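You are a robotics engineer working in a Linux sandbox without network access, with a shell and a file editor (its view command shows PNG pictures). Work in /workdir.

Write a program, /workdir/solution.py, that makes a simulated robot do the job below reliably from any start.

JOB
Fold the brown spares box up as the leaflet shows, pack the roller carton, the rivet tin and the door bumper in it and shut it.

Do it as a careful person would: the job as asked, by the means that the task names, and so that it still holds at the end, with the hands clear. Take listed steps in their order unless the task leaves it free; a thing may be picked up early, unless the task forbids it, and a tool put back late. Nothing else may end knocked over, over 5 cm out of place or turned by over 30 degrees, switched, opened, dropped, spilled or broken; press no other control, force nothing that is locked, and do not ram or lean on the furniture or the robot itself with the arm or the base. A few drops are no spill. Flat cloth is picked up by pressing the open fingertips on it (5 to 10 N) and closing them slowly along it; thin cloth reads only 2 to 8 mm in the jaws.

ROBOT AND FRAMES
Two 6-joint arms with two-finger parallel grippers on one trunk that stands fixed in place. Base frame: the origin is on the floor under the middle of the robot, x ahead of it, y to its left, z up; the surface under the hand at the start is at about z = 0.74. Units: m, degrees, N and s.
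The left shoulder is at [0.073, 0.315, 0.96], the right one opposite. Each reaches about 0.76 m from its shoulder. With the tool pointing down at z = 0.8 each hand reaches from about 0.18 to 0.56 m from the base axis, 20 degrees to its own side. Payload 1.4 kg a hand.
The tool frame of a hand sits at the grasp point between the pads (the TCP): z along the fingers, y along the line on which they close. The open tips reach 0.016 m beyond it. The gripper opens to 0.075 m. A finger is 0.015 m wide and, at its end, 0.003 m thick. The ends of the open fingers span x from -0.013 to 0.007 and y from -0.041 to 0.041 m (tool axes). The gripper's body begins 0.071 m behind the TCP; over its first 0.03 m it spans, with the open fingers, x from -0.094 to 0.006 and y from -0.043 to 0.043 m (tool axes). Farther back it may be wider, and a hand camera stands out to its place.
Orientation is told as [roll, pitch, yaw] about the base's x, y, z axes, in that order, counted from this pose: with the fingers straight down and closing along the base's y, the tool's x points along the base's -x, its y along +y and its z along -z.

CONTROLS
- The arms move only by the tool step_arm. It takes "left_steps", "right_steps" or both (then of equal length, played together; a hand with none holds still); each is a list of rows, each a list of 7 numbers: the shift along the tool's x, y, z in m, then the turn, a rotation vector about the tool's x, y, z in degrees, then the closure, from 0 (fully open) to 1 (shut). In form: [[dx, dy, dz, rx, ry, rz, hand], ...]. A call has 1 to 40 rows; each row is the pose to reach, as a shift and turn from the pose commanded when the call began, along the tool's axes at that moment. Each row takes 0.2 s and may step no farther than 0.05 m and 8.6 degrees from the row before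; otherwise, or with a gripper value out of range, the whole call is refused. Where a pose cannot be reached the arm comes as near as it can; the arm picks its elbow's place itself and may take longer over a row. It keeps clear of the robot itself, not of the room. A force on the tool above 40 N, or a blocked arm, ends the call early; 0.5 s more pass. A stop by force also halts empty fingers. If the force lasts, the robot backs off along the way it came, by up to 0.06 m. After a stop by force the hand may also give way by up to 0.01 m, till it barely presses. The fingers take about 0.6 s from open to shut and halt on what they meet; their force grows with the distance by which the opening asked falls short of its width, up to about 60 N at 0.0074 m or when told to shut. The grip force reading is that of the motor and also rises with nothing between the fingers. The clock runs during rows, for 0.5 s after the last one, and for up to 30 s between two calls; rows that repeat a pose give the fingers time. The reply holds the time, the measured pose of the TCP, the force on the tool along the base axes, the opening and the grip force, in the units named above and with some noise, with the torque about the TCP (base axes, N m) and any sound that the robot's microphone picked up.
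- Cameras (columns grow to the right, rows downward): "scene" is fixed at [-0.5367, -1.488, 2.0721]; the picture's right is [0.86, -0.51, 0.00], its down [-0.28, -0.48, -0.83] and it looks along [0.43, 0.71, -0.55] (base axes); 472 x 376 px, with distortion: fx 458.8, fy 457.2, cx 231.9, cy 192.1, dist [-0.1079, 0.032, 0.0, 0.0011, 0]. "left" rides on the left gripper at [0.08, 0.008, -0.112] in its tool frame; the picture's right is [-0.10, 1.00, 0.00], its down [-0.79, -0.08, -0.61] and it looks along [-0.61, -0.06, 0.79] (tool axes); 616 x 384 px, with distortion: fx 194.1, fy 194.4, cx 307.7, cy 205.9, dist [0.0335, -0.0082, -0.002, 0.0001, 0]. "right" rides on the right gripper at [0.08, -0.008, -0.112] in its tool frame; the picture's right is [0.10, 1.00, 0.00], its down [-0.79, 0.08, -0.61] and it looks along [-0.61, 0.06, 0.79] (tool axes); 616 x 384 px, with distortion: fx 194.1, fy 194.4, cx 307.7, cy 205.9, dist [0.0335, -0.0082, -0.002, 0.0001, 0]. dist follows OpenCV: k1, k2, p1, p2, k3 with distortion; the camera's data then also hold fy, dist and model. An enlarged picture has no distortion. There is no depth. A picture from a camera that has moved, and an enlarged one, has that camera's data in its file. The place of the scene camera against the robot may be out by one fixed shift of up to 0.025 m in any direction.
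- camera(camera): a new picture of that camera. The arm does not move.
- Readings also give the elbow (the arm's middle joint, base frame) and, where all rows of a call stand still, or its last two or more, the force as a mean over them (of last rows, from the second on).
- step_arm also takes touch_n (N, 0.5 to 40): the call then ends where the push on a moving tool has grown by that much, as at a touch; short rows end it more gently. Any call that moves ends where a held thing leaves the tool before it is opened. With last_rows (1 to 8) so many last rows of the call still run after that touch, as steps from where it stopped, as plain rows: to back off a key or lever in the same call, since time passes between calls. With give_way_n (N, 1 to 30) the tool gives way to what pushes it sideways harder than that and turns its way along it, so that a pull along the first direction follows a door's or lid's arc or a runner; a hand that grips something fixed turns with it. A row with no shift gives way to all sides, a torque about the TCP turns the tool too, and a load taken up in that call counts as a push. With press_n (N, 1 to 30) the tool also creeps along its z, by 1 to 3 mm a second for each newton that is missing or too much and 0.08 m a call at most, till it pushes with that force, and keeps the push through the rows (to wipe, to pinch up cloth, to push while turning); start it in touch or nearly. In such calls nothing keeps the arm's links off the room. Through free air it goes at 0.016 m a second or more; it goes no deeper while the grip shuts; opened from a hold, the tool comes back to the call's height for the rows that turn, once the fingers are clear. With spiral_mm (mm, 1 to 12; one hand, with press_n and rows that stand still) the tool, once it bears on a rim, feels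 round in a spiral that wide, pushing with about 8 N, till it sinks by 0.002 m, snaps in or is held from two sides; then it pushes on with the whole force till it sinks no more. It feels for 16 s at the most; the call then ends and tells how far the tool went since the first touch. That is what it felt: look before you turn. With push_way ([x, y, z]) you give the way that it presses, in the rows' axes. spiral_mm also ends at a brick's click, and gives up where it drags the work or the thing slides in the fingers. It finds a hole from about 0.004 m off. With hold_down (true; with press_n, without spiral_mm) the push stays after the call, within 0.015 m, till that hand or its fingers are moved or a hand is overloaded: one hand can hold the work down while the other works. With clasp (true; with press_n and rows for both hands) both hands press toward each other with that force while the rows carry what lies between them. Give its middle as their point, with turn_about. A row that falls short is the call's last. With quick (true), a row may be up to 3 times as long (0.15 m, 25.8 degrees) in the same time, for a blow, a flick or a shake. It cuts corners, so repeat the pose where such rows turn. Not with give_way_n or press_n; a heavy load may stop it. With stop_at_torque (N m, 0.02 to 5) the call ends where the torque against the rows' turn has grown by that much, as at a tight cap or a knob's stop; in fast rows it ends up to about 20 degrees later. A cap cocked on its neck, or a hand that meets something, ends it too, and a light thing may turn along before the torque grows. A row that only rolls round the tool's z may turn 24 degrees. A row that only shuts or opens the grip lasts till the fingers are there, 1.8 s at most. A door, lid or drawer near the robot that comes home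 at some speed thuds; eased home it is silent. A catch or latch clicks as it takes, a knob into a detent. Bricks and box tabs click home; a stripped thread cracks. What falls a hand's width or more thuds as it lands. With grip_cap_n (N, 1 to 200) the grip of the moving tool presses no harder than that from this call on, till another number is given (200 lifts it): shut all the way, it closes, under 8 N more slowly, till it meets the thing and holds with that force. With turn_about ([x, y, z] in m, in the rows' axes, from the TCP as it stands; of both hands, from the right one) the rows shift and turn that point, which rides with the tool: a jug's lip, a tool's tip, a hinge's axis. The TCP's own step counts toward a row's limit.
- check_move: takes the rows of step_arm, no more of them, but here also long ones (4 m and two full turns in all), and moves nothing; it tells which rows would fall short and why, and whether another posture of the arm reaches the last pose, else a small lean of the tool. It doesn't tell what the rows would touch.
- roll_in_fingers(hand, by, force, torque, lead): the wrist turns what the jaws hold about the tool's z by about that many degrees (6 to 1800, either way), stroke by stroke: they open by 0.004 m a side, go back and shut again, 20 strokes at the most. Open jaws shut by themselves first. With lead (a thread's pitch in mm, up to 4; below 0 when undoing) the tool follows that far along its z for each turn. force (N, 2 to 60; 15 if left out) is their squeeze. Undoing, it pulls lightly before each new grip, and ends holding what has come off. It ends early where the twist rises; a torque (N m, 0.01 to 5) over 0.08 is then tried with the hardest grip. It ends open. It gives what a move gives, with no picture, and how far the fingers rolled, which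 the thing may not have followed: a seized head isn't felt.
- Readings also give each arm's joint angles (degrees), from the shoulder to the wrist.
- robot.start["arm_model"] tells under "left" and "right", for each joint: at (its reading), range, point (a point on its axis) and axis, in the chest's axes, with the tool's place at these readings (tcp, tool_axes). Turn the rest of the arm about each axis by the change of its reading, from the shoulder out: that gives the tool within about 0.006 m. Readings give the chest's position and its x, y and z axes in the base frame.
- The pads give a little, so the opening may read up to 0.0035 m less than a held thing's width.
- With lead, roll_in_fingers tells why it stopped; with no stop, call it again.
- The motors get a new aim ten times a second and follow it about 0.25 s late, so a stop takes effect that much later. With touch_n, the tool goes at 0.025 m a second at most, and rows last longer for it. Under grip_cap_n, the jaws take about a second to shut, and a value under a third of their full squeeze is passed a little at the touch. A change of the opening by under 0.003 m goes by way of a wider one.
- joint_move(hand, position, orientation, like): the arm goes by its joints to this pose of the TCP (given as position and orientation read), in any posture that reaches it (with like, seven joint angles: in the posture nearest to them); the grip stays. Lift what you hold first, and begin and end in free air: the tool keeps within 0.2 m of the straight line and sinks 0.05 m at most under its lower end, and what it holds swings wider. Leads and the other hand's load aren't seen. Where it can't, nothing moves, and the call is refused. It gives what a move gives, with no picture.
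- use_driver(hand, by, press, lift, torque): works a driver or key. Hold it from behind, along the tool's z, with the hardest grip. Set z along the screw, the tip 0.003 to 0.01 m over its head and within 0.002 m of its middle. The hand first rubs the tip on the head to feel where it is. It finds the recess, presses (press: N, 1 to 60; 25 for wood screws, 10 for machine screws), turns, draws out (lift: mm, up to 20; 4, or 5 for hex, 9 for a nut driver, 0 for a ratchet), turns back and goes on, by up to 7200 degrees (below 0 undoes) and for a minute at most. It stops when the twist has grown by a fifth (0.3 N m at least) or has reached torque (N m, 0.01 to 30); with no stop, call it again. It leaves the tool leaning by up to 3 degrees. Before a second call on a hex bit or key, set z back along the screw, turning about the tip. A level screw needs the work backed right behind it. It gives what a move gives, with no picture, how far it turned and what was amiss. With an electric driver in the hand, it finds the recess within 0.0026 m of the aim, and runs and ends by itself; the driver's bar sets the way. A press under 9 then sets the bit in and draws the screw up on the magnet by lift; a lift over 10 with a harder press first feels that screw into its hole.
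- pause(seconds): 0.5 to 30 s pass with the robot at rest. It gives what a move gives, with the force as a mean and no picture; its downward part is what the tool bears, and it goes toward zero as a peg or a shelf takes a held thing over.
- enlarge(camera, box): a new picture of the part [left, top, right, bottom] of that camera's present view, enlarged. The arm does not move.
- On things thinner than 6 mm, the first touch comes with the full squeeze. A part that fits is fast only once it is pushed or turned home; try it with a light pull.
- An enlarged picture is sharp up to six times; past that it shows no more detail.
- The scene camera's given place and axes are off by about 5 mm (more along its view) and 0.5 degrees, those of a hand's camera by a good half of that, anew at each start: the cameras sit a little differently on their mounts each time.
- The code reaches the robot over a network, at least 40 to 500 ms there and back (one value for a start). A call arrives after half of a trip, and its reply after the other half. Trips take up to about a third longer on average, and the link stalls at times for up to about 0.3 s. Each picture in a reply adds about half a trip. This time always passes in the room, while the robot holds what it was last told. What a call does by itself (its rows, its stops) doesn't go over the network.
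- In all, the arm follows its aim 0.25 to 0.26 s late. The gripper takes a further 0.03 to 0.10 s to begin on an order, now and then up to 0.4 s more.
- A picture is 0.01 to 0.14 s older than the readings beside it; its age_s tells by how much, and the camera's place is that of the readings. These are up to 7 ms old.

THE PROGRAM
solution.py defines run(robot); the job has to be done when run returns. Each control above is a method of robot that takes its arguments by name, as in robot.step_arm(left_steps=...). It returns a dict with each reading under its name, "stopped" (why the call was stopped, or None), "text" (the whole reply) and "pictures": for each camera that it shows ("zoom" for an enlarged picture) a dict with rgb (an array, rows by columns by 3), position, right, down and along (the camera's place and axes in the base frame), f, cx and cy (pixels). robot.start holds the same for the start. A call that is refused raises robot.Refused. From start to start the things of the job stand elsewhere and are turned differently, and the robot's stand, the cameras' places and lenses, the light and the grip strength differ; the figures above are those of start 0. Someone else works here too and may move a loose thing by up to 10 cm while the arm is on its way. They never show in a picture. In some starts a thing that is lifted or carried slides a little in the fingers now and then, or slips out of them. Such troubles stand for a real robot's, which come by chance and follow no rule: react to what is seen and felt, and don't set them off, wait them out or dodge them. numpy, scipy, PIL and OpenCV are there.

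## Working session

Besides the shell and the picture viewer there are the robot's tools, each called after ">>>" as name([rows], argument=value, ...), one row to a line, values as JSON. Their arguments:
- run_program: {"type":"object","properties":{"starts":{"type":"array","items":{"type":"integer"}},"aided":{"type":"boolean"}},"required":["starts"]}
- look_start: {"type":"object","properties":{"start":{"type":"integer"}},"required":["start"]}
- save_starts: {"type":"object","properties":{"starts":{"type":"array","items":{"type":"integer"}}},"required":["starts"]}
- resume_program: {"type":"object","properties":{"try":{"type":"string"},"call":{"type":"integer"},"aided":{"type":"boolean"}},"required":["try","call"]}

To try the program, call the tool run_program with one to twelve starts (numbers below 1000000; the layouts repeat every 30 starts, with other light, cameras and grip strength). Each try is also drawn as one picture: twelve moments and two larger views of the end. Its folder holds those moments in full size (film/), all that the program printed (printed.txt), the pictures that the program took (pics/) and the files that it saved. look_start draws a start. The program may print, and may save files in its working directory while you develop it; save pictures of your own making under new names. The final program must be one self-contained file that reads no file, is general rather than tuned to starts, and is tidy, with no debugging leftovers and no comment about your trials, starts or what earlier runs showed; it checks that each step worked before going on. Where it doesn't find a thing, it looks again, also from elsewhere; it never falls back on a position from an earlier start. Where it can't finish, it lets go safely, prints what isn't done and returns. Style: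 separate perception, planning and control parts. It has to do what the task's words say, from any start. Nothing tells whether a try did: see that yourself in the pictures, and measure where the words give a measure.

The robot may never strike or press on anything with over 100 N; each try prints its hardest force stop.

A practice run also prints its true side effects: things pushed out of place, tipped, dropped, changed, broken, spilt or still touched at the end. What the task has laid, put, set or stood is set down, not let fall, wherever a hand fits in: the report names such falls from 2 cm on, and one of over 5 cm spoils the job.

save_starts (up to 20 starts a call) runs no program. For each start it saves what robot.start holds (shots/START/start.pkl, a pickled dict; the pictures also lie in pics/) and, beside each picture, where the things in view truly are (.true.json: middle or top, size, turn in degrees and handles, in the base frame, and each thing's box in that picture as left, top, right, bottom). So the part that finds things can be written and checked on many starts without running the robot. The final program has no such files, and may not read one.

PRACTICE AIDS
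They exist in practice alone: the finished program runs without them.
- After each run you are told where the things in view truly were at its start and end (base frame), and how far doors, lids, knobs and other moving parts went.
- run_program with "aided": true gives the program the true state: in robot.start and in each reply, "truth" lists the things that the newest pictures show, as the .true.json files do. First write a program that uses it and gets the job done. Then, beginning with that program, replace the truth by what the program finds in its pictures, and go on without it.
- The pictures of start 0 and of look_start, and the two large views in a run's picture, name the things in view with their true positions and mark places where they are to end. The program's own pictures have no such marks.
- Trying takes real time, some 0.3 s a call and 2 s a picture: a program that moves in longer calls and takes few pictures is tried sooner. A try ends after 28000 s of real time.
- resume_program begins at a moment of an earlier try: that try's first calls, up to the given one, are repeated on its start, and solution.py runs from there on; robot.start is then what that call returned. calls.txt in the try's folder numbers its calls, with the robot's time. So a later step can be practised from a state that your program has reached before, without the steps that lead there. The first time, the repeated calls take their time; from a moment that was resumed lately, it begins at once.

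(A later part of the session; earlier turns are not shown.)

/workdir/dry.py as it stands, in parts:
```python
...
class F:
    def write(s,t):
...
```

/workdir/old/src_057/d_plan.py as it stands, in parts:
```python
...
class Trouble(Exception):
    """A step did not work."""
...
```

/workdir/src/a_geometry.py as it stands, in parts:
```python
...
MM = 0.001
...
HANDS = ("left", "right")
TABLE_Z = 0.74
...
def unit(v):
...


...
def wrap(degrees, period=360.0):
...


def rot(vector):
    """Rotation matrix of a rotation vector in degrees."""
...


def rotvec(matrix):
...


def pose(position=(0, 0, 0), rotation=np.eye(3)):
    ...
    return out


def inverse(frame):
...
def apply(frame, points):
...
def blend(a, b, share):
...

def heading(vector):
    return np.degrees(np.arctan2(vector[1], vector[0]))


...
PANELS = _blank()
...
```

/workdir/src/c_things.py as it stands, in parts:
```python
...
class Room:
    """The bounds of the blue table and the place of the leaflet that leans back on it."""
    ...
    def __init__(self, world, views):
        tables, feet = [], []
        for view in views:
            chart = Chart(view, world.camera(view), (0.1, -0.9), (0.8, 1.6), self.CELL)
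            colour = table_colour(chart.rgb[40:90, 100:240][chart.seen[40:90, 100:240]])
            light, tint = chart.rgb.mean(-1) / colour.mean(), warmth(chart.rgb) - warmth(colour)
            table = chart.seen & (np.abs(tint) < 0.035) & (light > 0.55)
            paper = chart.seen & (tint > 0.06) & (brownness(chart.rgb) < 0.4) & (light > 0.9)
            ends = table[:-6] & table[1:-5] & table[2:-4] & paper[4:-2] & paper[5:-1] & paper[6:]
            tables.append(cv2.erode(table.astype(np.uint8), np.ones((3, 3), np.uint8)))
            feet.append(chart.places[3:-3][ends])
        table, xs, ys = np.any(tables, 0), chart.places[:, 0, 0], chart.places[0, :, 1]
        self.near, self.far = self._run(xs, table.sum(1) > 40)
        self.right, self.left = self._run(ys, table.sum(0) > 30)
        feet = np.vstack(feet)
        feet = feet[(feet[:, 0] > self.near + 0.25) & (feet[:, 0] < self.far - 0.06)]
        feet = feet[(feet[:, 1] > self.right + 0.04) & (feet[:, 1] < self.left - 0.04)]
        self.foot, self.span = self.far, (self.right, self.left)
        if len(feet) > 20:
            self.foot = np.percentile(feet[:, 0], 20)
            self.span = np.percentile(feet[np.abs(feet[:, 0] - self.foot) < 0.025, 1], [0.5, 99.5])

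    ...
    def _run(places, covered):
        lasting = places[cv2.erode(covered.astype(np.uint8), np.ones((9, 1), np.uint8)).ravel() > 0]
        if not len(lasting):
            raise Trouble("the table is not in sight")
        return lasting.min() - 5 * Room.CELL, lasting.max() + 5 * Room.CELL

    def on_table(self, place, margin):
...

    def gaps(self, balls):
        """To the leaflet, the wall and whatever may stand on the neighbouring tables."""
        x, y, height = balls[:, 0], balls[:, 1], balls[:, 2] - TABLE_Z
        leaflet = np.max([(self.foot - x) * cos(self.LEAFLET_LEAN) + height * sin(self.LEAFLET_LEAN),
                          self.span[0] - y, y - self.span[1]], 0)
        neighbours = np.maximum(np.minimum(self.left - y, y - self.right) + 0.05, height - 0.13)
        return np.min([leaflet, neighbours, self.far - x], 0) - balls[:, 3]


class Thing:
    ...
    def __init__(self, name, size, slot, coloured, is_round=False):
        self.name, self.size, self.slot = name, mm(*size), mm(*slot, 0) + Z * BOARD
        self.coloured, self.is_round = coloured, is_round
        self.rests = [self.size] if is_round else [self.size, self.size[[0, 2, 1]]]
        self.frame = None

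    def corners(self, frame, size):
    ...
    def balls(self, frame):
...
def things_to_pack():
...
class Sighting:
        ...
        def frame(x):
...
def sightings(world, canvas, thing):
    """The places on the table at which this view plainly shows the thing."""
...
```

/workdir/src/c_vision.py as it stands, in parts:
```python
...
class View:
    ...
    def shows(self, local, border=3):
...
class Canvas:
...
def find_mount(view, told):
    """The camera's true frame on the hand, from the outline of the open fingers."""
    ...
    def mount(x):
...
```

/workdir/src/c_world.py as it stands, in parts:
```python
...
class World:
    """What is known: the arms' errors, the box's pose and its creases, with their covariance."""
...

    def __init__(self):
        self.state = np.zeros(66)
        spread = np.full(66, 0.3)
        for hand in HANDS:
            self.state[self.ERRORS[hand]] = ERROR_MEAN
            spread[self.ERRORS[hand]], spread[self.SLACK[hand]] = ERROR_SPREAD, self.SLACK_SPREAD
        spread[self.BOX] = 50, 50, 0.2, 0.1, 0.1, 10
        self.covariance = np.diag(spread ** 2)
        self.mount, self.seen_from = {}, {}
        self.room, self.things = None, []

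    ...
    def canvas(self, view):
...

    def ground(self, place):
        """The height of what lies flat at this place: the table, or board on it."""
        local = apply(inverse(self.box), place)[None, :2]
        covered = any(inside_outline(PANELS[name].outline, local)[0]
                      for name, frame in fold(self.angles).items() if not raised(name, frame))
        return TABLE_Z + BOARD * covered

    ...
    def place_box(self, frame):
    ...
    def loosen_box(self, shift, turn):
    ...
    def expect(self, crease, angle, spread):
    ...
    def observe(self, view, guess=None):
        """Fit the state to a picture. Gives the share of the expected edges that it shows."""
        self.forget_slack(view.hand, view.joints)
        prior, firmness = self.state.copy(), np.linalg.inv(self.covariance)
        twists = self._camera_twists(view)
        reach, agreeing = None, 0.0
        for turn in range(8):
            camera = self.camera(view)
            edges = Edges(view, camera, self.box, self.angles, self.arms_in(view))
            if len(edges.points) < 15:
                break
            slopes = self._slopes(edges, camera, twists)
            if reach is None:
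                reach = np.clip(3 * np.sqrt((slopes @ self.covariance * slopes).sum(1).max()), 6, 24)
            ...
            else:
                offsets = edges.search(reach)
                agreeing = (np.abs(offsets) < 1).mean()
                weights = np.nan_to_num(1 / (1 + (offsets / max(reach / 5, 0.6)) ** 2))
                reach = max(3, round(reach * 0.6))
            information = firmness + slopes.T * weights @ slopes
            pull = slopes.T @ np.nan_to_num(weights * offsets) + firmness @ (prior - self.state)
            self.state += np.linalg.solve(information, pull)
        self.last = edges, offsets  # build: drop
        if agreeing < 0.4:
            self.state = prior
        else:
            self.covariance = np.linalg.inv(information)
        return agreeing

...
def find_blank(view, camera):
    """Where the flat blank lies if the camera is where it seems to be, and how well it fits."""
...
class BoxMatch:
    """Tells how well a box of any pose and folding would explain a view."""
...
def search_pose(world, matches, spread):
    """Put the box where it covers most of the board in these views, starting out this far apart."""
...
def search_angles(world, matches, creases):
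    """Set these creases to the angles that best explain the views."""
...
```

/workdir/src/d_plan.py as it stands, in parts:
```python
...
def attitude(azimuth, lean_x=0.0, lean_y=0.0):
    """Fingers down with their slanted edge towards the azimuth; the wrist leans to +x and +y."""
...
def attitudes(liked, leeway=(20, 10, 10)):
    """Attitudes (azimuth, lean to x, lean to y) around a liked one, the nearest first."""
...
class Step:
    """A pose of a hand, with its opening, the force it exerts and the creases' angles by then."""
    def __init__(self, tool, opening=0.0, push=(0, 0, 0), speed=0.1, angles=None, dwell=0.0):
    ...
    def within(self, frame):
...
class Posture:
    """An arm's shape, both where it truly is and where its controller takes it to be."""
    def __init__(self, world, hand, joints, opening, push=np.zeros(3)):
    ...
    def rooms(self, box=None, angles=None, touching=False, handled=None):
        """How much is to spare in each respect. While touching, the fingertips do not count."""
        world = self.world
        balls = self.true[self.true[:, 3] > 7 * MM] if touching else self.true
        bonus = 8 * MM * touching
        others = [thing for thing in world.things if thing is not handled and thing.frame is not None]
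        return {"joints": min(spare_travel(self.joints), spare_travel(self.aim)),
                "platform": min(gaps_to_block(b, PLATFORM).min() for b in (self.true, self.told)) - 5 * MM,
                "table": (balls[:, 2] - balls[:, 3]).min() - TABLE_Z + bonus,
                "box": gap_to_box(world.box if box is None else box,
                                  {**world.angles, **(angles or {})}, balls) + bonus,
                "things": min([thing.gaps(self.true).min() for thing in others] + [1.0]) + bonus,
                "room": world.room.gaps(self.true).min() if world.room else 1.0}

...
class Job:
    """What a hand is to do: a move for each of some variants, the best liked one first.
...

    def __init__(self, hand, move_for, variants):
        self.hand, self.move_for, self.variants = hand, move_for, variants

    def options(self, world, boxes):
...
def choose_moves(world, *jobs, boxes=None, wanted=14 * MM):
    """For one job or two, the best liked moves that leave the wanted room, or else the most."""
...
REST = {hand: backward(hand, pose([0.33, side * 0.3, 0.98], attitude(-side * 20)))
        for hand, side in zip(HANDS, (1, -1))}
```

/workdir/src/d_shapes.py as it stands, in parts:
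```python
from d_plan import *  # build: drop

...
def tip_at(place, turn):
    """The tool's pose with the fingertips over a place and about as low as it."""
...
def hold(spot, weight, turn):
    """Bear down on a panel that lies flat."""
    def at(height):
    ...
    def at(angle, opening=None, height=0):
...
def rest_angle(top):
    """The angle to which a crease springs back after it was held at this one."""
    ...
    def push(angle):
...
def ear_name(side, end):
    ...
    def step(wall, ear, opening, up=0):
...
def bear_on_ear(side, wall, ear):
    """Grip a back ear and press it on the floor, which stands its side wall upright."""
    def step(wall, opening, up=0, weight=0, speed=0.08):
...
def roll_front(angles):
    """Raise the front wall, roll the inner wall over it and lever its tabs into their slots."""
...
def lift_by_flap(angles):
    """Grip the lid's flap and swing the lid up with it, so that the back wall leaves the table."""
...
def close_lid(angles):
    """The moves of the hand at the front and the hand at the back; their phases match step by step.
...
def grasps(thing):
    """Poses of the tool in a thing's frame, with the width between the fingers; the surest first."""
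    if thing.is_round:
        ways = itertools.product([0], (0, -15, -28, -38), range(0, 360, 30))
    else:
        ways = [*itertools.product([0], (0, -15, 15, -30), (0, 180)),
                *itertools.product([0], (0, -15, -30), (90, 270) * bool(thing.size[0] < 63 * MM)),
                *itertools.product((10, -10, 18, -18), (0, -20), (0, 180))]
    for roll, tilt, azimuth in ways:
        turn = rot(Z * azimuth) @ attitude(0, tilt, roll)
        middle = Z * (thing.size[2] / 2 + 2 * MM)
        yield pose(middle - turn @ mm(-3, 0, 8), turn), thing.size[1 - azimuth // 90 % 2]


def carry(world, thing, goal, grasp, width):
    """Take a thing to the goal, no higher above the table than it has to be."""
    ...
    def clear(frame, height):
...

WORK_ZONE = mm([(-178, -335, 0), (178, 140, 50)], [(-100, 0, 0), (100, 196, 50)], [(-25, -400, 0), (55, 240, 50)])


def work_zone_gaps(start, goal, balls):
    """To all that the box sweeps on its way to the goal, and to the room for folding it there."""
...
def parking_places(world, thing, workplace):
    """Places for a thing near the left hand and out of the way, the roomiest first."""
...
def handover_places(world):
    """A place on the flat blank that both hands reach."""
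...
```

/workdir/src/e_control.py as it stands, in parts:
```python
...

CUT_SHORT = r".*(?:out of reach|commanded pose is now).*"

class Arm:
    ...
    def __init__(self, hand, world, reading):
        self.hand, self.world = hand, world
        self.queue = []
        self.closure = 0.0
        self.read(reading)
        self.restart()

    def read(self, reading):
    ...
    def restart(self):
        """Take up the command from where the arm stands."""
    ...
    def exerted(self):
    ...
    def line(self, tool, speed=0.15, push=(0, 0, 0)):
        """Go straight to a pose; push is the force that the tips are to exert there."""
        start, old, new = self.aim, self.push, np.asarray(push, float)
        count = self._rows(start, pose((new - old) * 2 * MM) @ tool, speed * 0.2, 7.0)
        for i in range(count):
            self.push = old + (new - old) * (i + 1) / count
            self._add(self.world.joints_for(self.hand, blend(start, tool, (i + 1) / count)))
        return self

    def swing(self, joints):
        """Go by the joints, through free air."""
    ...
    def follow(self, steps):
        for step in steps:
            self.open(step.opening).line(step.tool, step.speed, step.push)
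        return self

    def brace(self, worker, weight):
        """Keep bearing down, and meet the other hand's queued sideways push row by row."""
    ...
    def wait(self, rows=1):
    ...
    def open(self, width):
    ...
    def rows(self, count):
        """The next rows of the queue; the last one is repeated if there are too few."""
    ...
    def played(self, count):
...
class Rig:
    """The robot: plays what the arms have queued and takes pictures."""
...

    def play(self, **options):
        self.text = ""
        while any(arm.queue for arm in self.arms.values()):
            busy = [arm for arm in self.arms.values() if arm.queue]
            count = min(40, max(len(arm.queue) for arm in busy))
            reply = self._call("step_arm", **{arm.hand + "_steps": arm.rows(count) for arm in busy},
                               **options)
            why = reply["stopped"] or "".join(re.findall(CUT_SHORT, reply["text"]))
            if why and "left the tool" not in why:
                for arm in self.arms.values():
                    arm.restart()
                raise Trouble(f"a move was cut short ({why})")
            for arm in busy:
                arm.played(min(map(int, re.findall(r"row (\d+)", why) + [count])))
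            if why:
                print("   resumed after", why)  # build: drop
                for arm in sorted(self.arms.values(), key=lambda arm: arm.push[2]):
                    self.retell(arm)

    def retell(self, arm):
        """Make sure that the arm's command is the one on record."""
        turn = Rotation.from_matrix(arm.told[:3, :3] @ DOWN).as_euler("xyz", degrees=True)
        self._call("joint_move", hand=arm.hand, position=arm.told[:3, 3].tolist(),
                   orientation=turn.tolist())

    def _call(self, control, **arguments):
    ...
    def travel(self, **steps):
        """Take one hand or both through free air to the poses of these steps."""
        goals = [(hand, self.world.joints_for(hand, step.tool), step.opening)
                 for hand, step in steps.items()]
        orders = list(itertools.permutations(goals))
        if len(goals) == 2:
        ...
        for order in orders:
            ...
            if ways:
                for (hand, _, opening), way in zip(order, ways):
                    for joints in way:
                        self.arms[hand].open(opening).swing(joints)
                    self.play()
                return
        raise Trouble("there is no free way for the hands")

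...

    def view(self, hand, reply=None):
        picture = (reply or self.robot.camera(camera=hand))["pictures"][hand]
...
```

```bash
cd /workdir && git status >/dev/null 2>&1; mv src/d_shapes.py src/d_moves.py && python - <<'E'
import re
p='src/d_moves.py';s=open(p).read()
s=s.replace('''    """Poses of the tool in a thing's frame, with the width between the fingers; the surest first."""''','''    """Poses of the tool in a thing's frame, each with the width gripped and how unsure it is."""''')
s=s.replace('''        yield pose(middle - turn @ mm(-3, 0, 8), turn), thing.size[1 - azimuth // 90 % 2]
''','''        width = thing.size[1 - azimuth // 90 % 2]
        unsure = 0.1 * (abs(tilt) + 4 * abs(roll)) * MM + 0.1 * (width - thing.size[1])
        yield pose(middle - turn @ mm(-3, 0, 8), turn), width, unsure
''')
s=s.replace('''

WORK_ZONE =''','''

def plan_carry(world, hand, thing, goals):
    """The roomiest way for this hand to take a thing to one of the goals, the first ones preferred."""
    def room(tool, opening):
        rooms = Posture.at(world, hand, Step(tool, opening)).rooms(touching=True, handled=thing)
        return min(*rooms.values(), 20 * MM)

    options = []
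    for grasp, width, unsure in grasps(thing):
        taking = room(thing.frame @ grasp, min(width + 26 * MM, FULL_OPENING))
        for rank, goal in enumerate(goals if taking > 0 else []):
            leaving = room(goal @ grasp, width + 10 * MM)
            merit = min(taking, leaving) + 0.2 * (taking + leaving) - unsure - 2 * MM * rank / len(goals)
            options += [(merit, goal, grasp, width)] * bool(leaving > 0)
    options.sort(key=lambda option: -option[0])
    job = Job(hand, lambda option: carry(world, thing, *option[1:]), options[:20])
    return choose_moves(world, job, wanted=3 * MM)[0]


WORK_ZONE =''')
s+='''

def packing_places(world, thing):
    return [world.box @ pose(thing.slot, rot(Z * yaw)) for yaw in range(0, 360, 30 if thing.is_round else 180)]
'''
open(p,'w').write(s)

p='src/c_world.py';s=open(p).read()
s=s.replace('''    def ground(self, place):''','''    def others(self, thing=None):
        return [other for other in self.things if other is not thing and other.frame is not None]

    def ground(self, place):''')
open(p,'w').write(s)

p='src/d_plan.py';s=open(p).read()
s=s.replace('''        others = [thing for thing in world.things if thing is not handled and thing.frame is not None]
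''','''        others = world.others(handled)
''')
s=s.replace('''    def __init__(self, hand, move_for, variants):
        self.hand, self.move_for, self.variants = hand, move_for, variants
''','''    def __init__(self, hand, move_for, variants):
        self.hand, self.move_for, self.variants = hand, move_for, variants
''')
open(p,'w').write(s)

p='src/e_control.py';s=open(p).read()
s=s.replace("from d_plan import *","from d_moves import *")
s=s.replace('''        self.closure = 0.0
        self.read(reading)''','''        self.closure = 0.0
        self.squeeze = self.told_squeeze = 200
        self.read(reading)''')
s=s.replace('''            self.open(step.opening).line(step.tool, step.speed, step.push)
        return self
''','''            self.open(step.opening).line(step.tool, step.speed, step.push).wait(round(step.dwell / ROW))
        return self

    def lift(self, height, way=Z):
        """Stop pushing, then draw back."""
        return self.line(self.aim, 0.1).line(pose(unit(way) * height) @ self.aim, 0.1)

    def catch_up(self):
        """Push a little more or less, so that the fingertips get to where they are meant to be."""
        way = unit(self.push)
        lag = (apply(self.aim, TIP) - apply(self.tool, TIP)) @ way
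        return self.line(self.aim, 0.03, self.push + way * np.clip(250 * lag, -1, 1))
''')
s=s.replace("speed * 0.2, 7.0","speed * ROW, 7.0")
s=s.replace('''CUT_SHORT =''','''ROW = 0.2
CUT_SHORT =''')
a=s.index("    def play(self");b=s.index("    def retell")
s=s[:a]+'''    def follow(self, **steps):
        """Queue steps in the box's frame. Two hands keep in step with each other."""
        for pair in zip(*steps.values()):
            arms = [self.arms[hand].follow([step.within(self.world.box)]) for hand, step in zip(steps, pair)]
            for arm in arms:
                arm.wait(max(len(other.queue) for other in arms) - len(arm.queue))
        return self

    def play(self, carrying=False):
        self.text = ""
        while any(arm.queue for arm in self.arms.values()):
            busy = [arm for arm in self.arms.values() if arm.queue]
            count = min(40, max(len(arm.queue) for arm in busy))
            arguments = {arm.hand + "_steps": arm.rows(count) for arm in busy}
            if len(busy) == 1 and busy[0].squeeze != busy[0].told_squeeze:
                arguments["grip_cap_n"] = busy[0].told_squeeze = busy[0].squeeze
            reply = self._call("step_arm", **arguments)
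            why = reply["stopped"] or "".join(re.findall(CUT_SHORT, reply["text"]))
            if why and (carrying or "left the tool" not in why):
                for arm in self.arms.values():
                    arm.restart()
                raise Trouble(f"a move was cut short ({why})")
            for arm in busy:
                arm.played(min(map(int, re.findall(r"row (\\d+)", why) + [count])))
            if why:
                print("   resumed after", why)  # build: drop
                for arm in sorted(self.arms.values(), key=lambda arm: arm.push[2]):
                    self.retell(arm)

'''+s[b:]
open(p,'w').write(s)
E
grep -h -B1 -A3 "out of reach" runs/*/texts.txt | head -30; grep -h "left the tool" runs/*/texts.txt | sort | uniq -c | head; sed -n 1,25p runs/057_start24/texts.txt
```

```text
right_elbow: [0.237, -0.256, 1.168]
right hand out of reach, approached as far as the arm can: row 17 (row 17: the arm would meet the other arm; short by 0.009 m and 0.0 degrees)
left joints allow a turn about the tool's z of: [80.0, 0.0]
right joints allow a turn about the tool's z of: [180.0, 0.0]
chest position: [-0.0001, 0.0003, 0.96]
      1 --- 87 step_arm stopped in row 4 (left hand): the held thing left the tool; the commanded pose is now the measured one
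      1 --- 88 joint_move stopped (left hand): the held thing left the tool; the commanded pose is now the measured one
      1 --- 88 step_arm stopped in row 4 (left hand): the held thing left the tool; the commanded pose is now the measured one
      1 --- 89 step_arm stopped in row 4 (left hand): the held thing left the tool; the commanded pose is now the measured one
      1 --- 90 step_arm stopped in row 4 (left hand): the held thing left the tool; the commanded pose is now the measured one
      1 --- 93 step_arm stopped in row 4 (left hand): the held thing left the tool; the commanded pose is now the measured one
      1 --- 96 step_arm stopped in row 4 (left hand): the held thing left the tool; the commanded pose is now the measured one
      1 stopped (left hand): the held thing left the tool; the commanded pose is now the measured one
      6 stopped in row 4 (left hand): the held thing left the tool; the commanded pose is now the measured one
--- 205 step_arm None
clock: 601.9
left_position: [0.3933, 0.1518, 0.8371]
left_orientation: [-43.6, -7.4, -9.0]
left_wrist_force: [-0.7, 1.2, -0.8]
left_ft_torque: [-0.14, 0.04, 0.02]
left_opening: 0.0
left_grip_force: 35.0
left_joint angles: [6.0, 34.0, 0.0, 104.2, 37.3, 46.1, -4.2]
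left_elbow: [0.2271, 0.2828, 1.1791]
right_position: [0.3677, -0.006, 0.8078]
right_orientation: [36.7, -5.8, -8.9]
right_wrist_force: [3.5, 2.1, 1.0]
right_ft_torque: [0.14, -0.03, 0.02]
right_opening: 0.053
right_grip_force: 0.8
right_joint angles: [30.7, 31.4, 0.0, 116.5, 3.1, 65.9, 44.0]
right_elbow: [0.1959, -0.2201, 1.185]
left joints allow a turn about the tool's z of: [120.0, -120.0]
chest position: [0.0001, 0.0003, 0.96]
chest axes: [[1.0, 0.0, 0.0], [0.0, 1.0, 0.0], [0.0, 0.0, 1.0]]
--- 206 step_arm None
clock: 603.9
left_position: [0.3904, 0.1427, 0.8303]
left_orientation: [-43.6, -7.2, -9.5]
```

```bash
cd /workdir && cat > src/f_task.py <<'E'
from e_control import *  # build: drop
from contextlib import suppress
from functools import partial

# ======================================================================================
# The task: looking around
# ======================================================================================

# Places and attitudes from which the left hand looks; the right one uses their mirror images.
HIGH_LOOKS = [((0.36, 0.33, 1.0), (10, 5, 0)), ((0.34, 0.17, 0.99), (-50, 0, 0))]
FURTHER_LOOKS = [((0.42, 0.45, 0.98), (40, 0, 0)), ((0.45, 0.2, 0.98), (0, 0, 0)),
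                 ((0.3, 0.25, 0.98), (60, 10, 0))]
LOW_LOOKS = [((0.33, 0.1, 0.93), (0, 0, 0)), ((0.36, 0.07, 0.86), (-90, 0, 15)),
             ((0.42, 0.02, 0.85), (-130, 0, 15)), ((0.33, -0.03, 0.83), (-20, -20, 20)),
             ((0.28, 0.07, 0.81), (-60, 5, 0))]


class Scout:
    """Takes the pictures that keep the world up to date."""

    def __init__(self, rig):
        self.rig, self.world = rig, rig.world

    def _views_from(self, looks, hands=HANDS):
        """Pictures from those of the looks for which there is room."""
        def job(hand, place, liked):
            side = np.sign(ARM_BASE[hand][1])
            there = inverse(self.world.box) @ pose(np.multiply(place, [1, side, 1]))
            return Job(hand, lambda turn: [[Step(there @ pose(rotation=turn), FULL_OPENING)]],
                       attitudes(np.multiply(liked, [side, 1, side])))

        for look in looks:
            with suppress(Trouble):
                self.rig.get_ready(*(job(hand, *look) for hand in hands))
                yield from [self.rig.view(hand) for hand in hands]

    def get_bearings(self):
        """Find the cameras' mounts, the blank, the table, the arms' errors and the things."""
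        world, rig = self.world, self.rig
        views = [rig.view(hand, rig.robot.start) for hand in HANDS]
        told = {view.hand: inverse(rig.arms[view.hand].reading) @ view.told for view in views}
        views += self._views_from(HIGH_LOOKS)
        for hand in HANDS:
            mounts = [find_mount(view, told[hand]) for view in views if view.hand == hand]
            world.mount[hand] = max(mounts, key=lambda mount: mount[1])[0]
        if not fit_blank(world, views):
            views += self._views_from(FURTHER_LOOKS)
            if not fit_blank(world, views):
                raise Trouble("the flat box is not in sight")
        world.room = Room(world, views)
        self._note_things(views, world.things)
        for hand in HANDS:
            for view in self._views_from(LOW_LOOKS, [hand]):
                world.observe(view)
        world.room = Room(world, views)
        self.survey()

    def _note_things(self, views, things):
        """Take each thing's place from its best sighting. Gives those that were not seen."""
        canvases, unseen = [self.world.canvas(view) for view in views], []
        for thing in things:
            seen = [sighting for canvas in canvases for sighting in sightings(self.world, canvas, thing)]
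            if seen:
                best = max(seen, key=lambda sighting: sighting.merit)
                thing.frame, thing.size = best.frame, best.size
                self.rig.robot.sighted(thing, best)  # build: drop
            else:
                unseen.append(thing)
        return unseen

    def survey(self, *creases):
        """Look for the box and all things from above."""
        views = list(self._views_from(HIGH_LOOKS))
        if not fit_box(self.world, views[::-1], creases, spread=0.07):
            raise Trouble("the box cannot be made out")
        unseen = self._note_things(views, [thing for thing in self.world.things if not thing.packed])
        for look in FURTHER_LOOKS:
            unseen = unseen and self._note_things(list(self._views_from([look])), unseen)
        for thing in unseen:
            thing.frame = None

    def inspect(self, *creases):
        """See where the box lies and how these creases stand."""
        if not fit_box(self.world, [self.rig.view(hand) for hand in HANDS], creases):
            self.survey(*creases)

    def aim(self, hand):
        """Just before a touch: see exactly how the box lies against this hand."""
        self.world.loosen_box(0.5 * MM, 0.2)
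        agreeing = self.world.observe(self.rig.view(hand))
        if agreeing is not None and agreeing < 0.45:
            raise Trouble("the box is not as it was")

    def aim_at(self, hand, thing):
        """Just before a grasp: see exactly where the thing lies."""
        view = self.rig.view(hand)
        self.world.observe(view)
        if self._note_things([view], [thing]):
            raise Trouble(f"the {thing.name} is not where it was")


# ======================================================================================
# The task: moving and packing things
# ======================================================================================


class Worker:
    """Tries a piece of work until the pictures show it done."""

    def __init__(self, scout):
        self.scout, self.rig, self.world = scout, scout.rig, scout.world
        self.left, self.right = self.rig.arms.values()

    def insist(self, what, attempt, done, creases=(), tries=4):
        for _ in range(tries):
            if done():
                return
            try:
                self.rig.robot.mark(what)  # build: drop
                attempt()
            except Trouble as trouble:
                print(f"{what}: {trouble}")
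                self.rig.let_go()
                self.scout.survey(*creases)
        if not done():
            raise Trouble(f"{what} did not work")

    def workplace(self, y):
        return pose([min(0.38, self.world.room.foot - 0.18), y, TABLE_Z])


TRAY_Y, LID_Y = -0.025, 0.075


class Packer(Worker):

    def make_room(self):
        """Set each thing down near the left hand and out of the way of the folding."""
        workplace = self.workplace(TRAY_Y)

        def aside(thing):
            return (thing.frame is not None and thing.frame[1, 3] > -0.05
                    and work_zone_gaps(self.world.box, workplace, thing.balls(thing.frame)).min() > 4 * MM)

        def set_aside(thing):
            self._move(thing, lambda: [("left", parking_places(self.world, thing, workplace)),
                                       ("right", handover_places(self.world))])

        for thing in self.world.things:
            self.insist(f"moving the {thing.name} aside", partial(set_aside, thing), partial(aside, thing), tries=7)

    def pack(self, thing):
        def ways():
            slots = packing_places(self.world, thing)
            return [("left", slots), ("left", parking_places(self.world, thing, self.world.box)),
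                    ("right", slots)]

        def packed():
            thing.packed = thing.frame is not None and thing.in_slot(self.world.box)
            return thing.packed

        self.insist(f"packing the {thing.name}", lambda: self._move(thing, ways), packed, tries=7)

    def _move(self, thing, ways):
        """Take a thing away in the first of the ways (hand, goals) for which there is room."""
        if thing.frame is None:
            raise Trouble("it is not in sight")
        for number, (hand, goals) in enumerate(ways()):
            try:
                move = plan_carry(self.world, hand, thing, goals)
            except Trouble:
                continue
            self.rig.arms[hand].squeeze = 25
            for _ in range(4):
                self.rig.stand_by(**{hand: move})
                before = move[0][0].within(self.world.box).tool
                self.scout.aim_at(hand, thing)
                move = plan_carry(self.world, hand, thing, ways()[number][1], like=before)
                shift, turn = difference(before, self.world.box @ move[0][0].tool)
                if shift < 12 * MM and turn < 15:
                    return self._carry(hand, thing, move)
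        raise Trouble("no hand can take it")

    def _carry(self, hand, thing, move):
        above, take, across, lower, leave = move
        arm, rig = self.rig.arms[hand], self.rig
        rig.follow(**{hand: above + take}).play(carrying=True)
        if np.abs(thing.size[:2] - 2 * MM - arm.opening).min() > 6 * MM:
            raise Trouble("the grip missed")
        try:
            rig.follow(**{hand: across + lower}).play(carrying=True)
        except Trouble:
            if arm.opening > 15 * MM:
                rig.set_down(arm)
            raise
        rig.follow(**{hand: leave}).play()
        self.scout.aim_at(hand, thing)


# ======================================================================================
# The task: folding and shutting the box
# ======================================================================================


class Edge:
    """How an outer panel is folded: pinched up by one hand, then pushed over while the other holds."""

    def __init__(self, hand, pinch, push, holder, enough):
        self.hand, self.pinch, self.push, self.holder, self.enough = hand, pinch, push, holder, enough


# pinch: attitude, angle, place along the crease; push: the same and the force; holder: attitude, spot
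EDGES = {
    "inner": Edge("left", ((0, -3, 0), 44, 0), None, None, None),
    "side-": Edge("left", ((-90, 0, 10), 30, 30), ((-90, 12, 25), 140, 15, 3.6), ((10, 0, -15), (30, -55)), 73),
    "side+": Edge("right", ((90, 0, -8), 29, -30), ((75, -8, -25), 140, -15, 3.6), ((50, -5, 5), (-30, 65)), 73),
    "wing+": Edge("right", ((90, 0, -8), 32, -16), ((60, 0, -30), 154, -25, 3.2), ((-90, -15, 25), (-20, -145)), 85),
    "wing-": Edge("right", ((90, 0, -10), 32, -16), ((70, 12, -35), 154, -25, 3.2), ((0, 0, 15), (20, -145)), 85),
    "flap": Edge("right", ((0, -3, 0), 34, 0), ((0, -5, -42), 118, 0, 4.2), ((0, -15, 15), (0, -170)), 58),
}
FRONT, BACK = ("front", "top", "inner"), ("back", "lid", "flap")


class Folder(Worker):

    def __init__(self, scout, packer):
        super().__init__(scout)
        self.packer, self.pinched = packer, set()

    def _begin(self, *jobs):
        moves = self.rig.get_ready(*jobs)
        for job in jobs:
            self.scout.aim(job.hand)
        return moves

    def _holder(self, worker, liked, spot, weight=18):
        return Job(other_hand(worker), partial(hold, spot, weight), attitudes(liked))

    def bring_box(self, y):
        """Slide the box to where the hands reach it best."""
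        goal = self.workplace(y)

        def there():
            shift, turn = difference(self.world.box, goal)
            return shift < 12 * MM and turn < 4

        def drag():
            if y == TRAY_Y:
                self.packer.make_room()
            flat = self.world.angles["side+"] < 30
            moves = self._begin(self._holder("right", (-60, -10, 15), (0, 95 if flat else 0), 7),
                                self._holder("left", (40, -10, -10), (0, -195), 7))
            self.rig.follow(left=moves[0][1], right=moves[1][1]).play()
            self.rig.slide(self.world.box, goal)
            for arm in (self.left, self.right):
                arm.line(arm.tool).lift(0.07)
            self.rig.play()
            self.scout.inspect()

        self.insist("sliding the box", drag, there)

    def pinch_up(self, crease, y):
        edge = EDGES[crease]
        arm, (liked, top, along) = self.rig.arms[edge.hand], edge.pinch

        def attempt():
            self.bring_box(y)
            arm.squeeze = 14
            (_, lift, leave), = self._begin(Job(edge.hand, partial(pinch, crease, top, along), attitudes(liked)))
            self.rig.follow(**{edge.hand: lift}).play()
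            caught = arm.opening > 40 * MM
            self.rig.follow(**{edge.hand: leave}).play()
            if caught:
                self.pinched.add(crease)
                for name in ("top", "inner") if crease == "inner" else (crease,):
                    self.world.expect(name, 7 if crease == "inner" else 12, 4)
                self.scout.aim(edge.hand)

        self.insist(f"lifting the edge of the {crease}", attempt, lambda: crease in self.pinched, [crease])

    def fold_over(self, crease, y):
        edge = EDGES[crease]
        arm, holder = self.rig.arms[edge.hand], self.rig.arms[other_hand(edge.hand)]
        liked, top, along, force = edge.push

        def attempt():
            self.pinch_up(crease, y)
            self.bring_box(y)
            pushing_over = partial(push_over, crease, self.world.angles[crease], top, along, force)
            (_, press), (_, over, back) = self._begin(self._holder(edge.hand, *edge.holder),
                                                      Job(edge.hand, pushing_over, attitudes(liked)))
            self.rig.follow(**{holder.hand: press}).play()
            self.rig.follow(**{edge.hand: over})
            holder.brace(arm.wait(5), 18)
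            self.rig.play()
            for seconds in (1.5, 4):
                arm.catch_up().wait(round(seconds / ROW))
                self.rig.play()
            self.rig.follow(**{edge.hand: back})
            holder.brace(arm, 18).lift(0.07)
            self.rig.play()
            self.world.expect(crease, rest_angle(top), 3)
            self.scout.inspect(crease)
            if self.world.angles[crease] < 8:
                self.pinched.discard(crease)

        self.insist(f"folding the {crease}", attempt, lambda: self.world.angles[crease] > edge.enough, [crease])

    def fold_ear(self, side, end):
        crease, hand = ear_name(side, end), HANDS[end < 0]
        top, enough = (135, 70) if end > 0 else (152, 82)

        def attempt():
            self.bring_box(TRAY_Y)
            angles, holder = self.world.angles, self.rig.arms[other_hand(hand)]
            self.rig.arms[hand].squeeze = 200
            twist = partial(twist_ear, side, end, angles[PANELS[crease].parent], angles[crease], top, 30 * (side < 0))
            (_, press), (_, swing, back) = self._begin(
                self._holder(hand, (10 * end, -10, -15 * end), (0, -165 if end > 0 else 100)),
                Job(hand, twist, attitudes((-90 * side * end, 0, 13 * end), (0, 0, 12))))
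            self.rig.follow(**{holder.hand: press}).play()
            self.rig.follow(**{hand: swing + back}).play()
            holder.lift(0.07)
            self.rig.play()
            self.world.expect(crease, rest_angle(top), 3)
            self.world.expect(PANELS[crease].parent, 80, 3)
            self.scout.inspect(crease)

        self.insist(f"folding the {crease}", attempt, lambda: self.world.angles[crease] > enough, [crease])

    def lock_front(self):
        """Raise the front wall and lock the inner wall in its slots."""
        rig, left, right = self.rig, self.left, self.right

        def attempt():
            self.bring_box(TRAY_Y)
            angles = self.world.angles
            left.squeeze = right.squeeze = 200
            far, near = (bear_on_ear(side, angles["side" + tag], angles["back ear" + tag])
                         for side, tag in ((1, "+"), (-1, "-")))
            floor, front = hold((-10, -35), 16, attitude(0, -12, -22)), roll_front(angles)
            rig.stand_by(right=floor, left=front)
            for hand in HANDS:
                self.scout.aim(hand)
            rig.follow(right=floor[1]).play()
            rig.follow(left=front[1])
            right.brace(left, 16)
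            rig.play()
            right.lift(0.07, [0, -0.2, 1])
            rig.follow(right=far[0] + far[1] + far[2] + near[1]).play()
            rig.follow(left=front[2])
            right.brace(left, 14)
            rig.play()
            rig.follow(right=near[2] + near[3] + [Step(tip_at((-40, -170, 110), attitude(40, -8, -15)))]).play()
            rig.follow(left=front[3]).play()
            rig.follow(left=front[4]).play()
            for crease, angle in zip(FRONT + ("side+", "side-", "front ear+", "front ear-"), (90, 80, 99, 88, 88, 90, 90)):
                self.world.expect(crease, angle, 3)
            self.scout.inspect(*FRONT)

        def locked():
            angles = self.world.angles
            return angles["front"] > 80 and angles["top"] + angles["inner"] > 155

        self.insist("locking the front wall", attempt, locked, FRONT)

    def raise_back(self):
        def attempt():
            angles = self.world.angles
            low = angles["back"] < 14
            if low:
                self.bring_box(LID_Y)
            self.right.squeeze = 20
            floor = hold((0, 5), 13, attitude(0, -10, 33))
            _, up, down = back = lift_by_flap(angles) if low else raise_back(angles)
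            self.rig.stand_by(left=floor, right=back)
            for hand in HANDS:
                self.scout.aim(hand)
            self.rig.follow(left=floor[1]).play()
            self.rig.follow(right=up + down)
            self.left.brace(self.right, 13).lift(0.08)
            self.rig.play()
            for crease, angle in zip(BACK, (20, 2, angles["flap"]) if low else (46, 11, angles["flap"])):
                self.world.expect(crease, angle, 3)
            self.scout.inspect("back", "lid")

        self.insist("raising the back wall", attempt, lambda: self.world.angles["back"] > 36, BACK, tries=6)

    def shut(self):
        def attempt():
            front, back = close_lid(self.world.angles)
            self.left.squeeze = 200
            self.rig.stand_by(left=front, right=back)
            for hand in HANDS:
                self.scout.aim(hand)
            for phase in range(1, len(front)):
                self.rig.follow(left=front[phase], right=back[phase])
                self.left.wait(40 * (phase == 6))
                self.rig.play()
            for crease in BACK + ("wing+", "wing-"):
                self.world.expect(crease, 90, 2)
            self.scout.inspect(*BACK)

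        def is_shut():
            angles = self.world.angles
            return angles["back"] > 80 and angles["back"] + angles["lid"] > 174

        self.insist("shutting the lid", attempt, is_shut, BACK)


def stages(rig):
    """The pieces of the job in their order, each with its name."""
    scout = Scout(rig)
    packer = Packer(scout)
    folder = Folder(scout, packer)
    return [
        ("find the box", scout.get_bearings),
        ("clear room for folding", packer.make_room),
        *[("lift the edges", partial(folder.pinch_up, crease, TRAY_Y)) for crease in ("inner", "side-", "side+")],
        *[("fold the sides", partial(folder.fold_over, crease, TRAY_Y)) for crease in ("side+", "side-")],
        *[("fold the ears", partial(folder.fold_ear, side, end)) for end in (-1, 1) for side in (1, -1)],
        ("lock the front wall", folder.lock_front),
        *[("fold the lid's wings and flap", partial(fold, crease, LID_Y))
          for fold in (folder.pinch_up, folder.fold_over) for crease in ("wing+", "wing-", "flap")],
        ("raise the back wall", folder.raise_back),
        *[(f"pack the {thing.name}", partial(packer.pack, thing)) for thing in rig.world.things],
        ("shut the box", folder.shut),
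    ]


def run(robot):
    rig = Rig(robot, World(things_to_pack()))
    left_to_do = stages(rig)
    try:
        while left_to_do:
            left_to_do[0][1]()
            left_to_do.pop(0)
        print("The box is folded, packed and shut.")
    except Trouble as trouble:
        print(f"Stopped: {trouble}. Not done: {', '.join(dict(left_to_do))}.")
        rig.let_go()
    with suppress(Trouble):
        rig.stand_by()
E
python - <<'E'
p='/workdir/src/a_geometry.py';s=open(p).read()
s=s.replace('''def heading(vector):''','''def difference(a, b):
    """How far two poses are apart, and by how much they are turned against each other."""
    return np.linalg.norm((a - b)[:3, 3]), np.linalg.norm(rotvec(inverse(a) @ b))


def other_hand(hand):
    return HANDS[hand == "left"]


def heading(vector):''')
open(p,'w').write(s)

p='/workdir/src/c_world.py';s=open(p).read()
s=s.replace("    def __init__(self):\n        self.state = np.zeros(66)","    def __init__(self, things):\n        self.state = np.zeros(66)")
s=s.replace("self.room, self.things = None, []","self.room, self.things = None, things")
s=s.replace('''Gives the share of the expected edges that it shows."""''','''Gives the share of the expected edges that it shows, if any are."""''')
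s=s.replace("reach, agreeing = None, 0.0","reach = agreeing = None")
s=s.replace("        self.last = edges, offsets  # build: drop\n        if agreeing < 0.4:","        self.last = edges, (offsets if agreeing is not None else [])  # build: drop\n        if agreeing is None or agreeing < 0.4:")
s+='''

def fit_blank(world, views):
    """Find the flat blank. Tells whether both hands have seen it."""
    finds = sorted([(*find_blank(view, world.camera(view)), world.camera(view), view) for view in views],
                   key=lambda find: -find[0])
    finds, hands = [find for find in finds if find[0] > 0.4], set()
    for _, blank, camera, view in finds:
        if not hands:
            world.place_box(blank)
        guess = None if view.hand in hands else inverse(camera) @ blank
        if (world.observe(view, guess) or 0) > 0.5:
            hands.add(view.hand)
    return len(hands) == 2


def fit_box(world, views, creases, spread=0.0):
    """Find the box near where it was, and the angles of these creases. Tells whether that worked."""
    matches = [BoxMatch(world.canvas(view)) for view in views]
    search_pose(world, matches, spread)
    if creases:
        search_angles(world, matches, creases)
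    world.loosen_box(5 * MM, 2)
    return max([world.observe(view) or 0 for view in views], default=0) > 0.55
'''
open(p,'w').write(s)

p='/workdir/src/c_things.py';s=open(p).read()
s=s.replace('''        self.near, self.far = self._run(xs, table.sum(1) > 40)
        self.right, self.left = self._run(ys, table.sum(0) > 30)
''','''        self.right, self.left = self._run(ys, table[xs > 0.3].sum(0) > 12)
        self.near, self.far = self._run(xs, table[:, (ys > self.right) & (ys < self.left)].sum(1) > 30)
''')
s=s.replace('''        lasting = places[cv2.erode(covered.astype(np.uint8), np.ones((9, 1), np.uint8)).ravel() > 0]
        if not len(lasting):
            raise Trouble("the table is not in sight")
        return lasting.min() - 5 * Room.CELL, lasting.max() + 5 * Room.CELL
''','''        """The ends of the longest stretch of covered places."""
        if not covered.any():
            raise Trouble("the table is not in sight")
        stretch = np.cumsum(~covered)
        longest = places[covered & (stretch == np.bincount(stretch[covered]).argmax())]
        return longest[0] - Room.CELL, longest[-1] + Room.CELL
''')
s=s.replace("        self.frame = None\n","        self.frame, self.packed = None, False\n")
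s=s.replace('''    def gaps(self, balls):
        block''','''    def in_slot(self, box):
        shift, turn = difference(box @ pose(self.slot), self.frame)
        return shift < 12 * MM and (self.is_round or abs(wrap(turn, 180)) < 20)

    def gaps(self, balls):
        block''')
open(p,'w').write(s)

p='/workdir/src/d_moves.py';s=open(p).read()
s=s.replace('''def plan_carry(world, hand, thing, goals):
    """The roomiest way for this hand to take a thing to one of the goals, the first ones preferred."""''','''def plan_carry(world, hand, thing, goals, like=None):
    """A roomy way to take a thing to one of the goals. A grasp like the given pose is preferred."""''')
s=s.replace('''        for rank, goal in enumerate(goals if''','''        unsure += 0 if like is None else 0.1 * MM * difference(like, thing.frame @ grasp)[1]
        for rank, goal in enumerate(goals if''')
open(p,'w').write(s)

p='/workdir/src/e_control.py';s=open(p).read()
s=s.replace("import re\n","import re\nfrom contextlib import suppress\n")
s=s.replace('''    def view(self, hand, reply=None):''','''    def stand_by(self, **moves):
        """Take the hands to the beginnings of these moves, and out of the way if they have none."""
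        self.travel(**{hand: moves[hand][0][0].within(self.world.box) if hand in moves
                       else Step(self.world.tool(hand, REST[hand]), FULL_OPENING)
                       for hand in sorted(HANDS, key=moves.__contains__)})

    def get_ready(self, *jobs):
        moves = choose_moves(self.world, *jobs)
        self.stand_by(**{job.hand: move for job, move in zip(jobs, moves)})
        return moves

    def slide(self, start, goal):
        """With both hands bearing down on the box, slide it over the table."""
        def tips():
            return [apply(arm.tool, TIP) * [1, 1, 0] for arm in self.arms.values()]

        def span(a, b):
            return pose((a + b) / 2, rot(Z * heading(b - a)))

        held = {arm: inverse(start) @ arm.aim for arm in self.arms.values()}
        grip, aim, box = inverse(span(*tips())) @ start, start, start
        for _ in range(3):
            last, aim = aim, goal @ inverse(box) @ aim
            shift, turn = difference(last, aim)
            for share in np.linspace(0, 1, int(max(shift / (7 * MM), turn / 2)) + 2)[1:]:
                for arm, tool in held.items():
                    arm.line(blend(last, aim, share) @ tool, push=arm.push)
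            self.play()
            box = span(*tips()) @ grip
            self.world.place_box(box)
            if difference(box, goal)[0] < 3 * MM:
                break

    def set_down(self, arm):
        """Lower what a hand holds until it rests on something."""
        with suppress(Trouble):
            while arm.opening > 15 * MM and arm.aim[2, 3] > TABLE_Z + 20 * MM and arm.exerted[2] > -4:
                arm.line(pose(-8 * MM * Z) @ arm.aim, 0.02)
                self.play(carrying=True)

    def let_go(self):
        """Open the fingers a little and draw the hands back from whatever they touch."""
        for arm in sorted(self.arms.values(), key=lambda arm: -arm.tool[2, 3]):
            for way in (Z - arm.tool[:3, 2], Z, -arm.tool[:3, 2]):
                with suppress(Trouble):
                    arm.queue.clear()
                    if arm.tool[2, 3] < TABLE_Z + 0.2:
                        arm.open(arm.opening + 15 * MM).line(arm.aim).wait(4).lift(0.08, way)
                        self.play()
                    break

    def view(self, hand, reply=None):''')
s=s.replace('''                for (hand, _, opening), way in zip(order, ways):
                    for joints in way:
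                        self.arms[hand].open(opening).swing(joints)
                    self.play()
''','''                for (hand, goal, opening), way in zip(order, ways):
                    arm = self.arms[hand]
                    if np.abs(goal - arm.aim_joints).max() > 0.5 or abs(opening - arm.opening) > 3 * MM:
                        for joints in way:
                            arm.open(opening).swing(joints)
                        self.play()
''')
open(p,'w').write(s)
E
```

```text
(no output)
```

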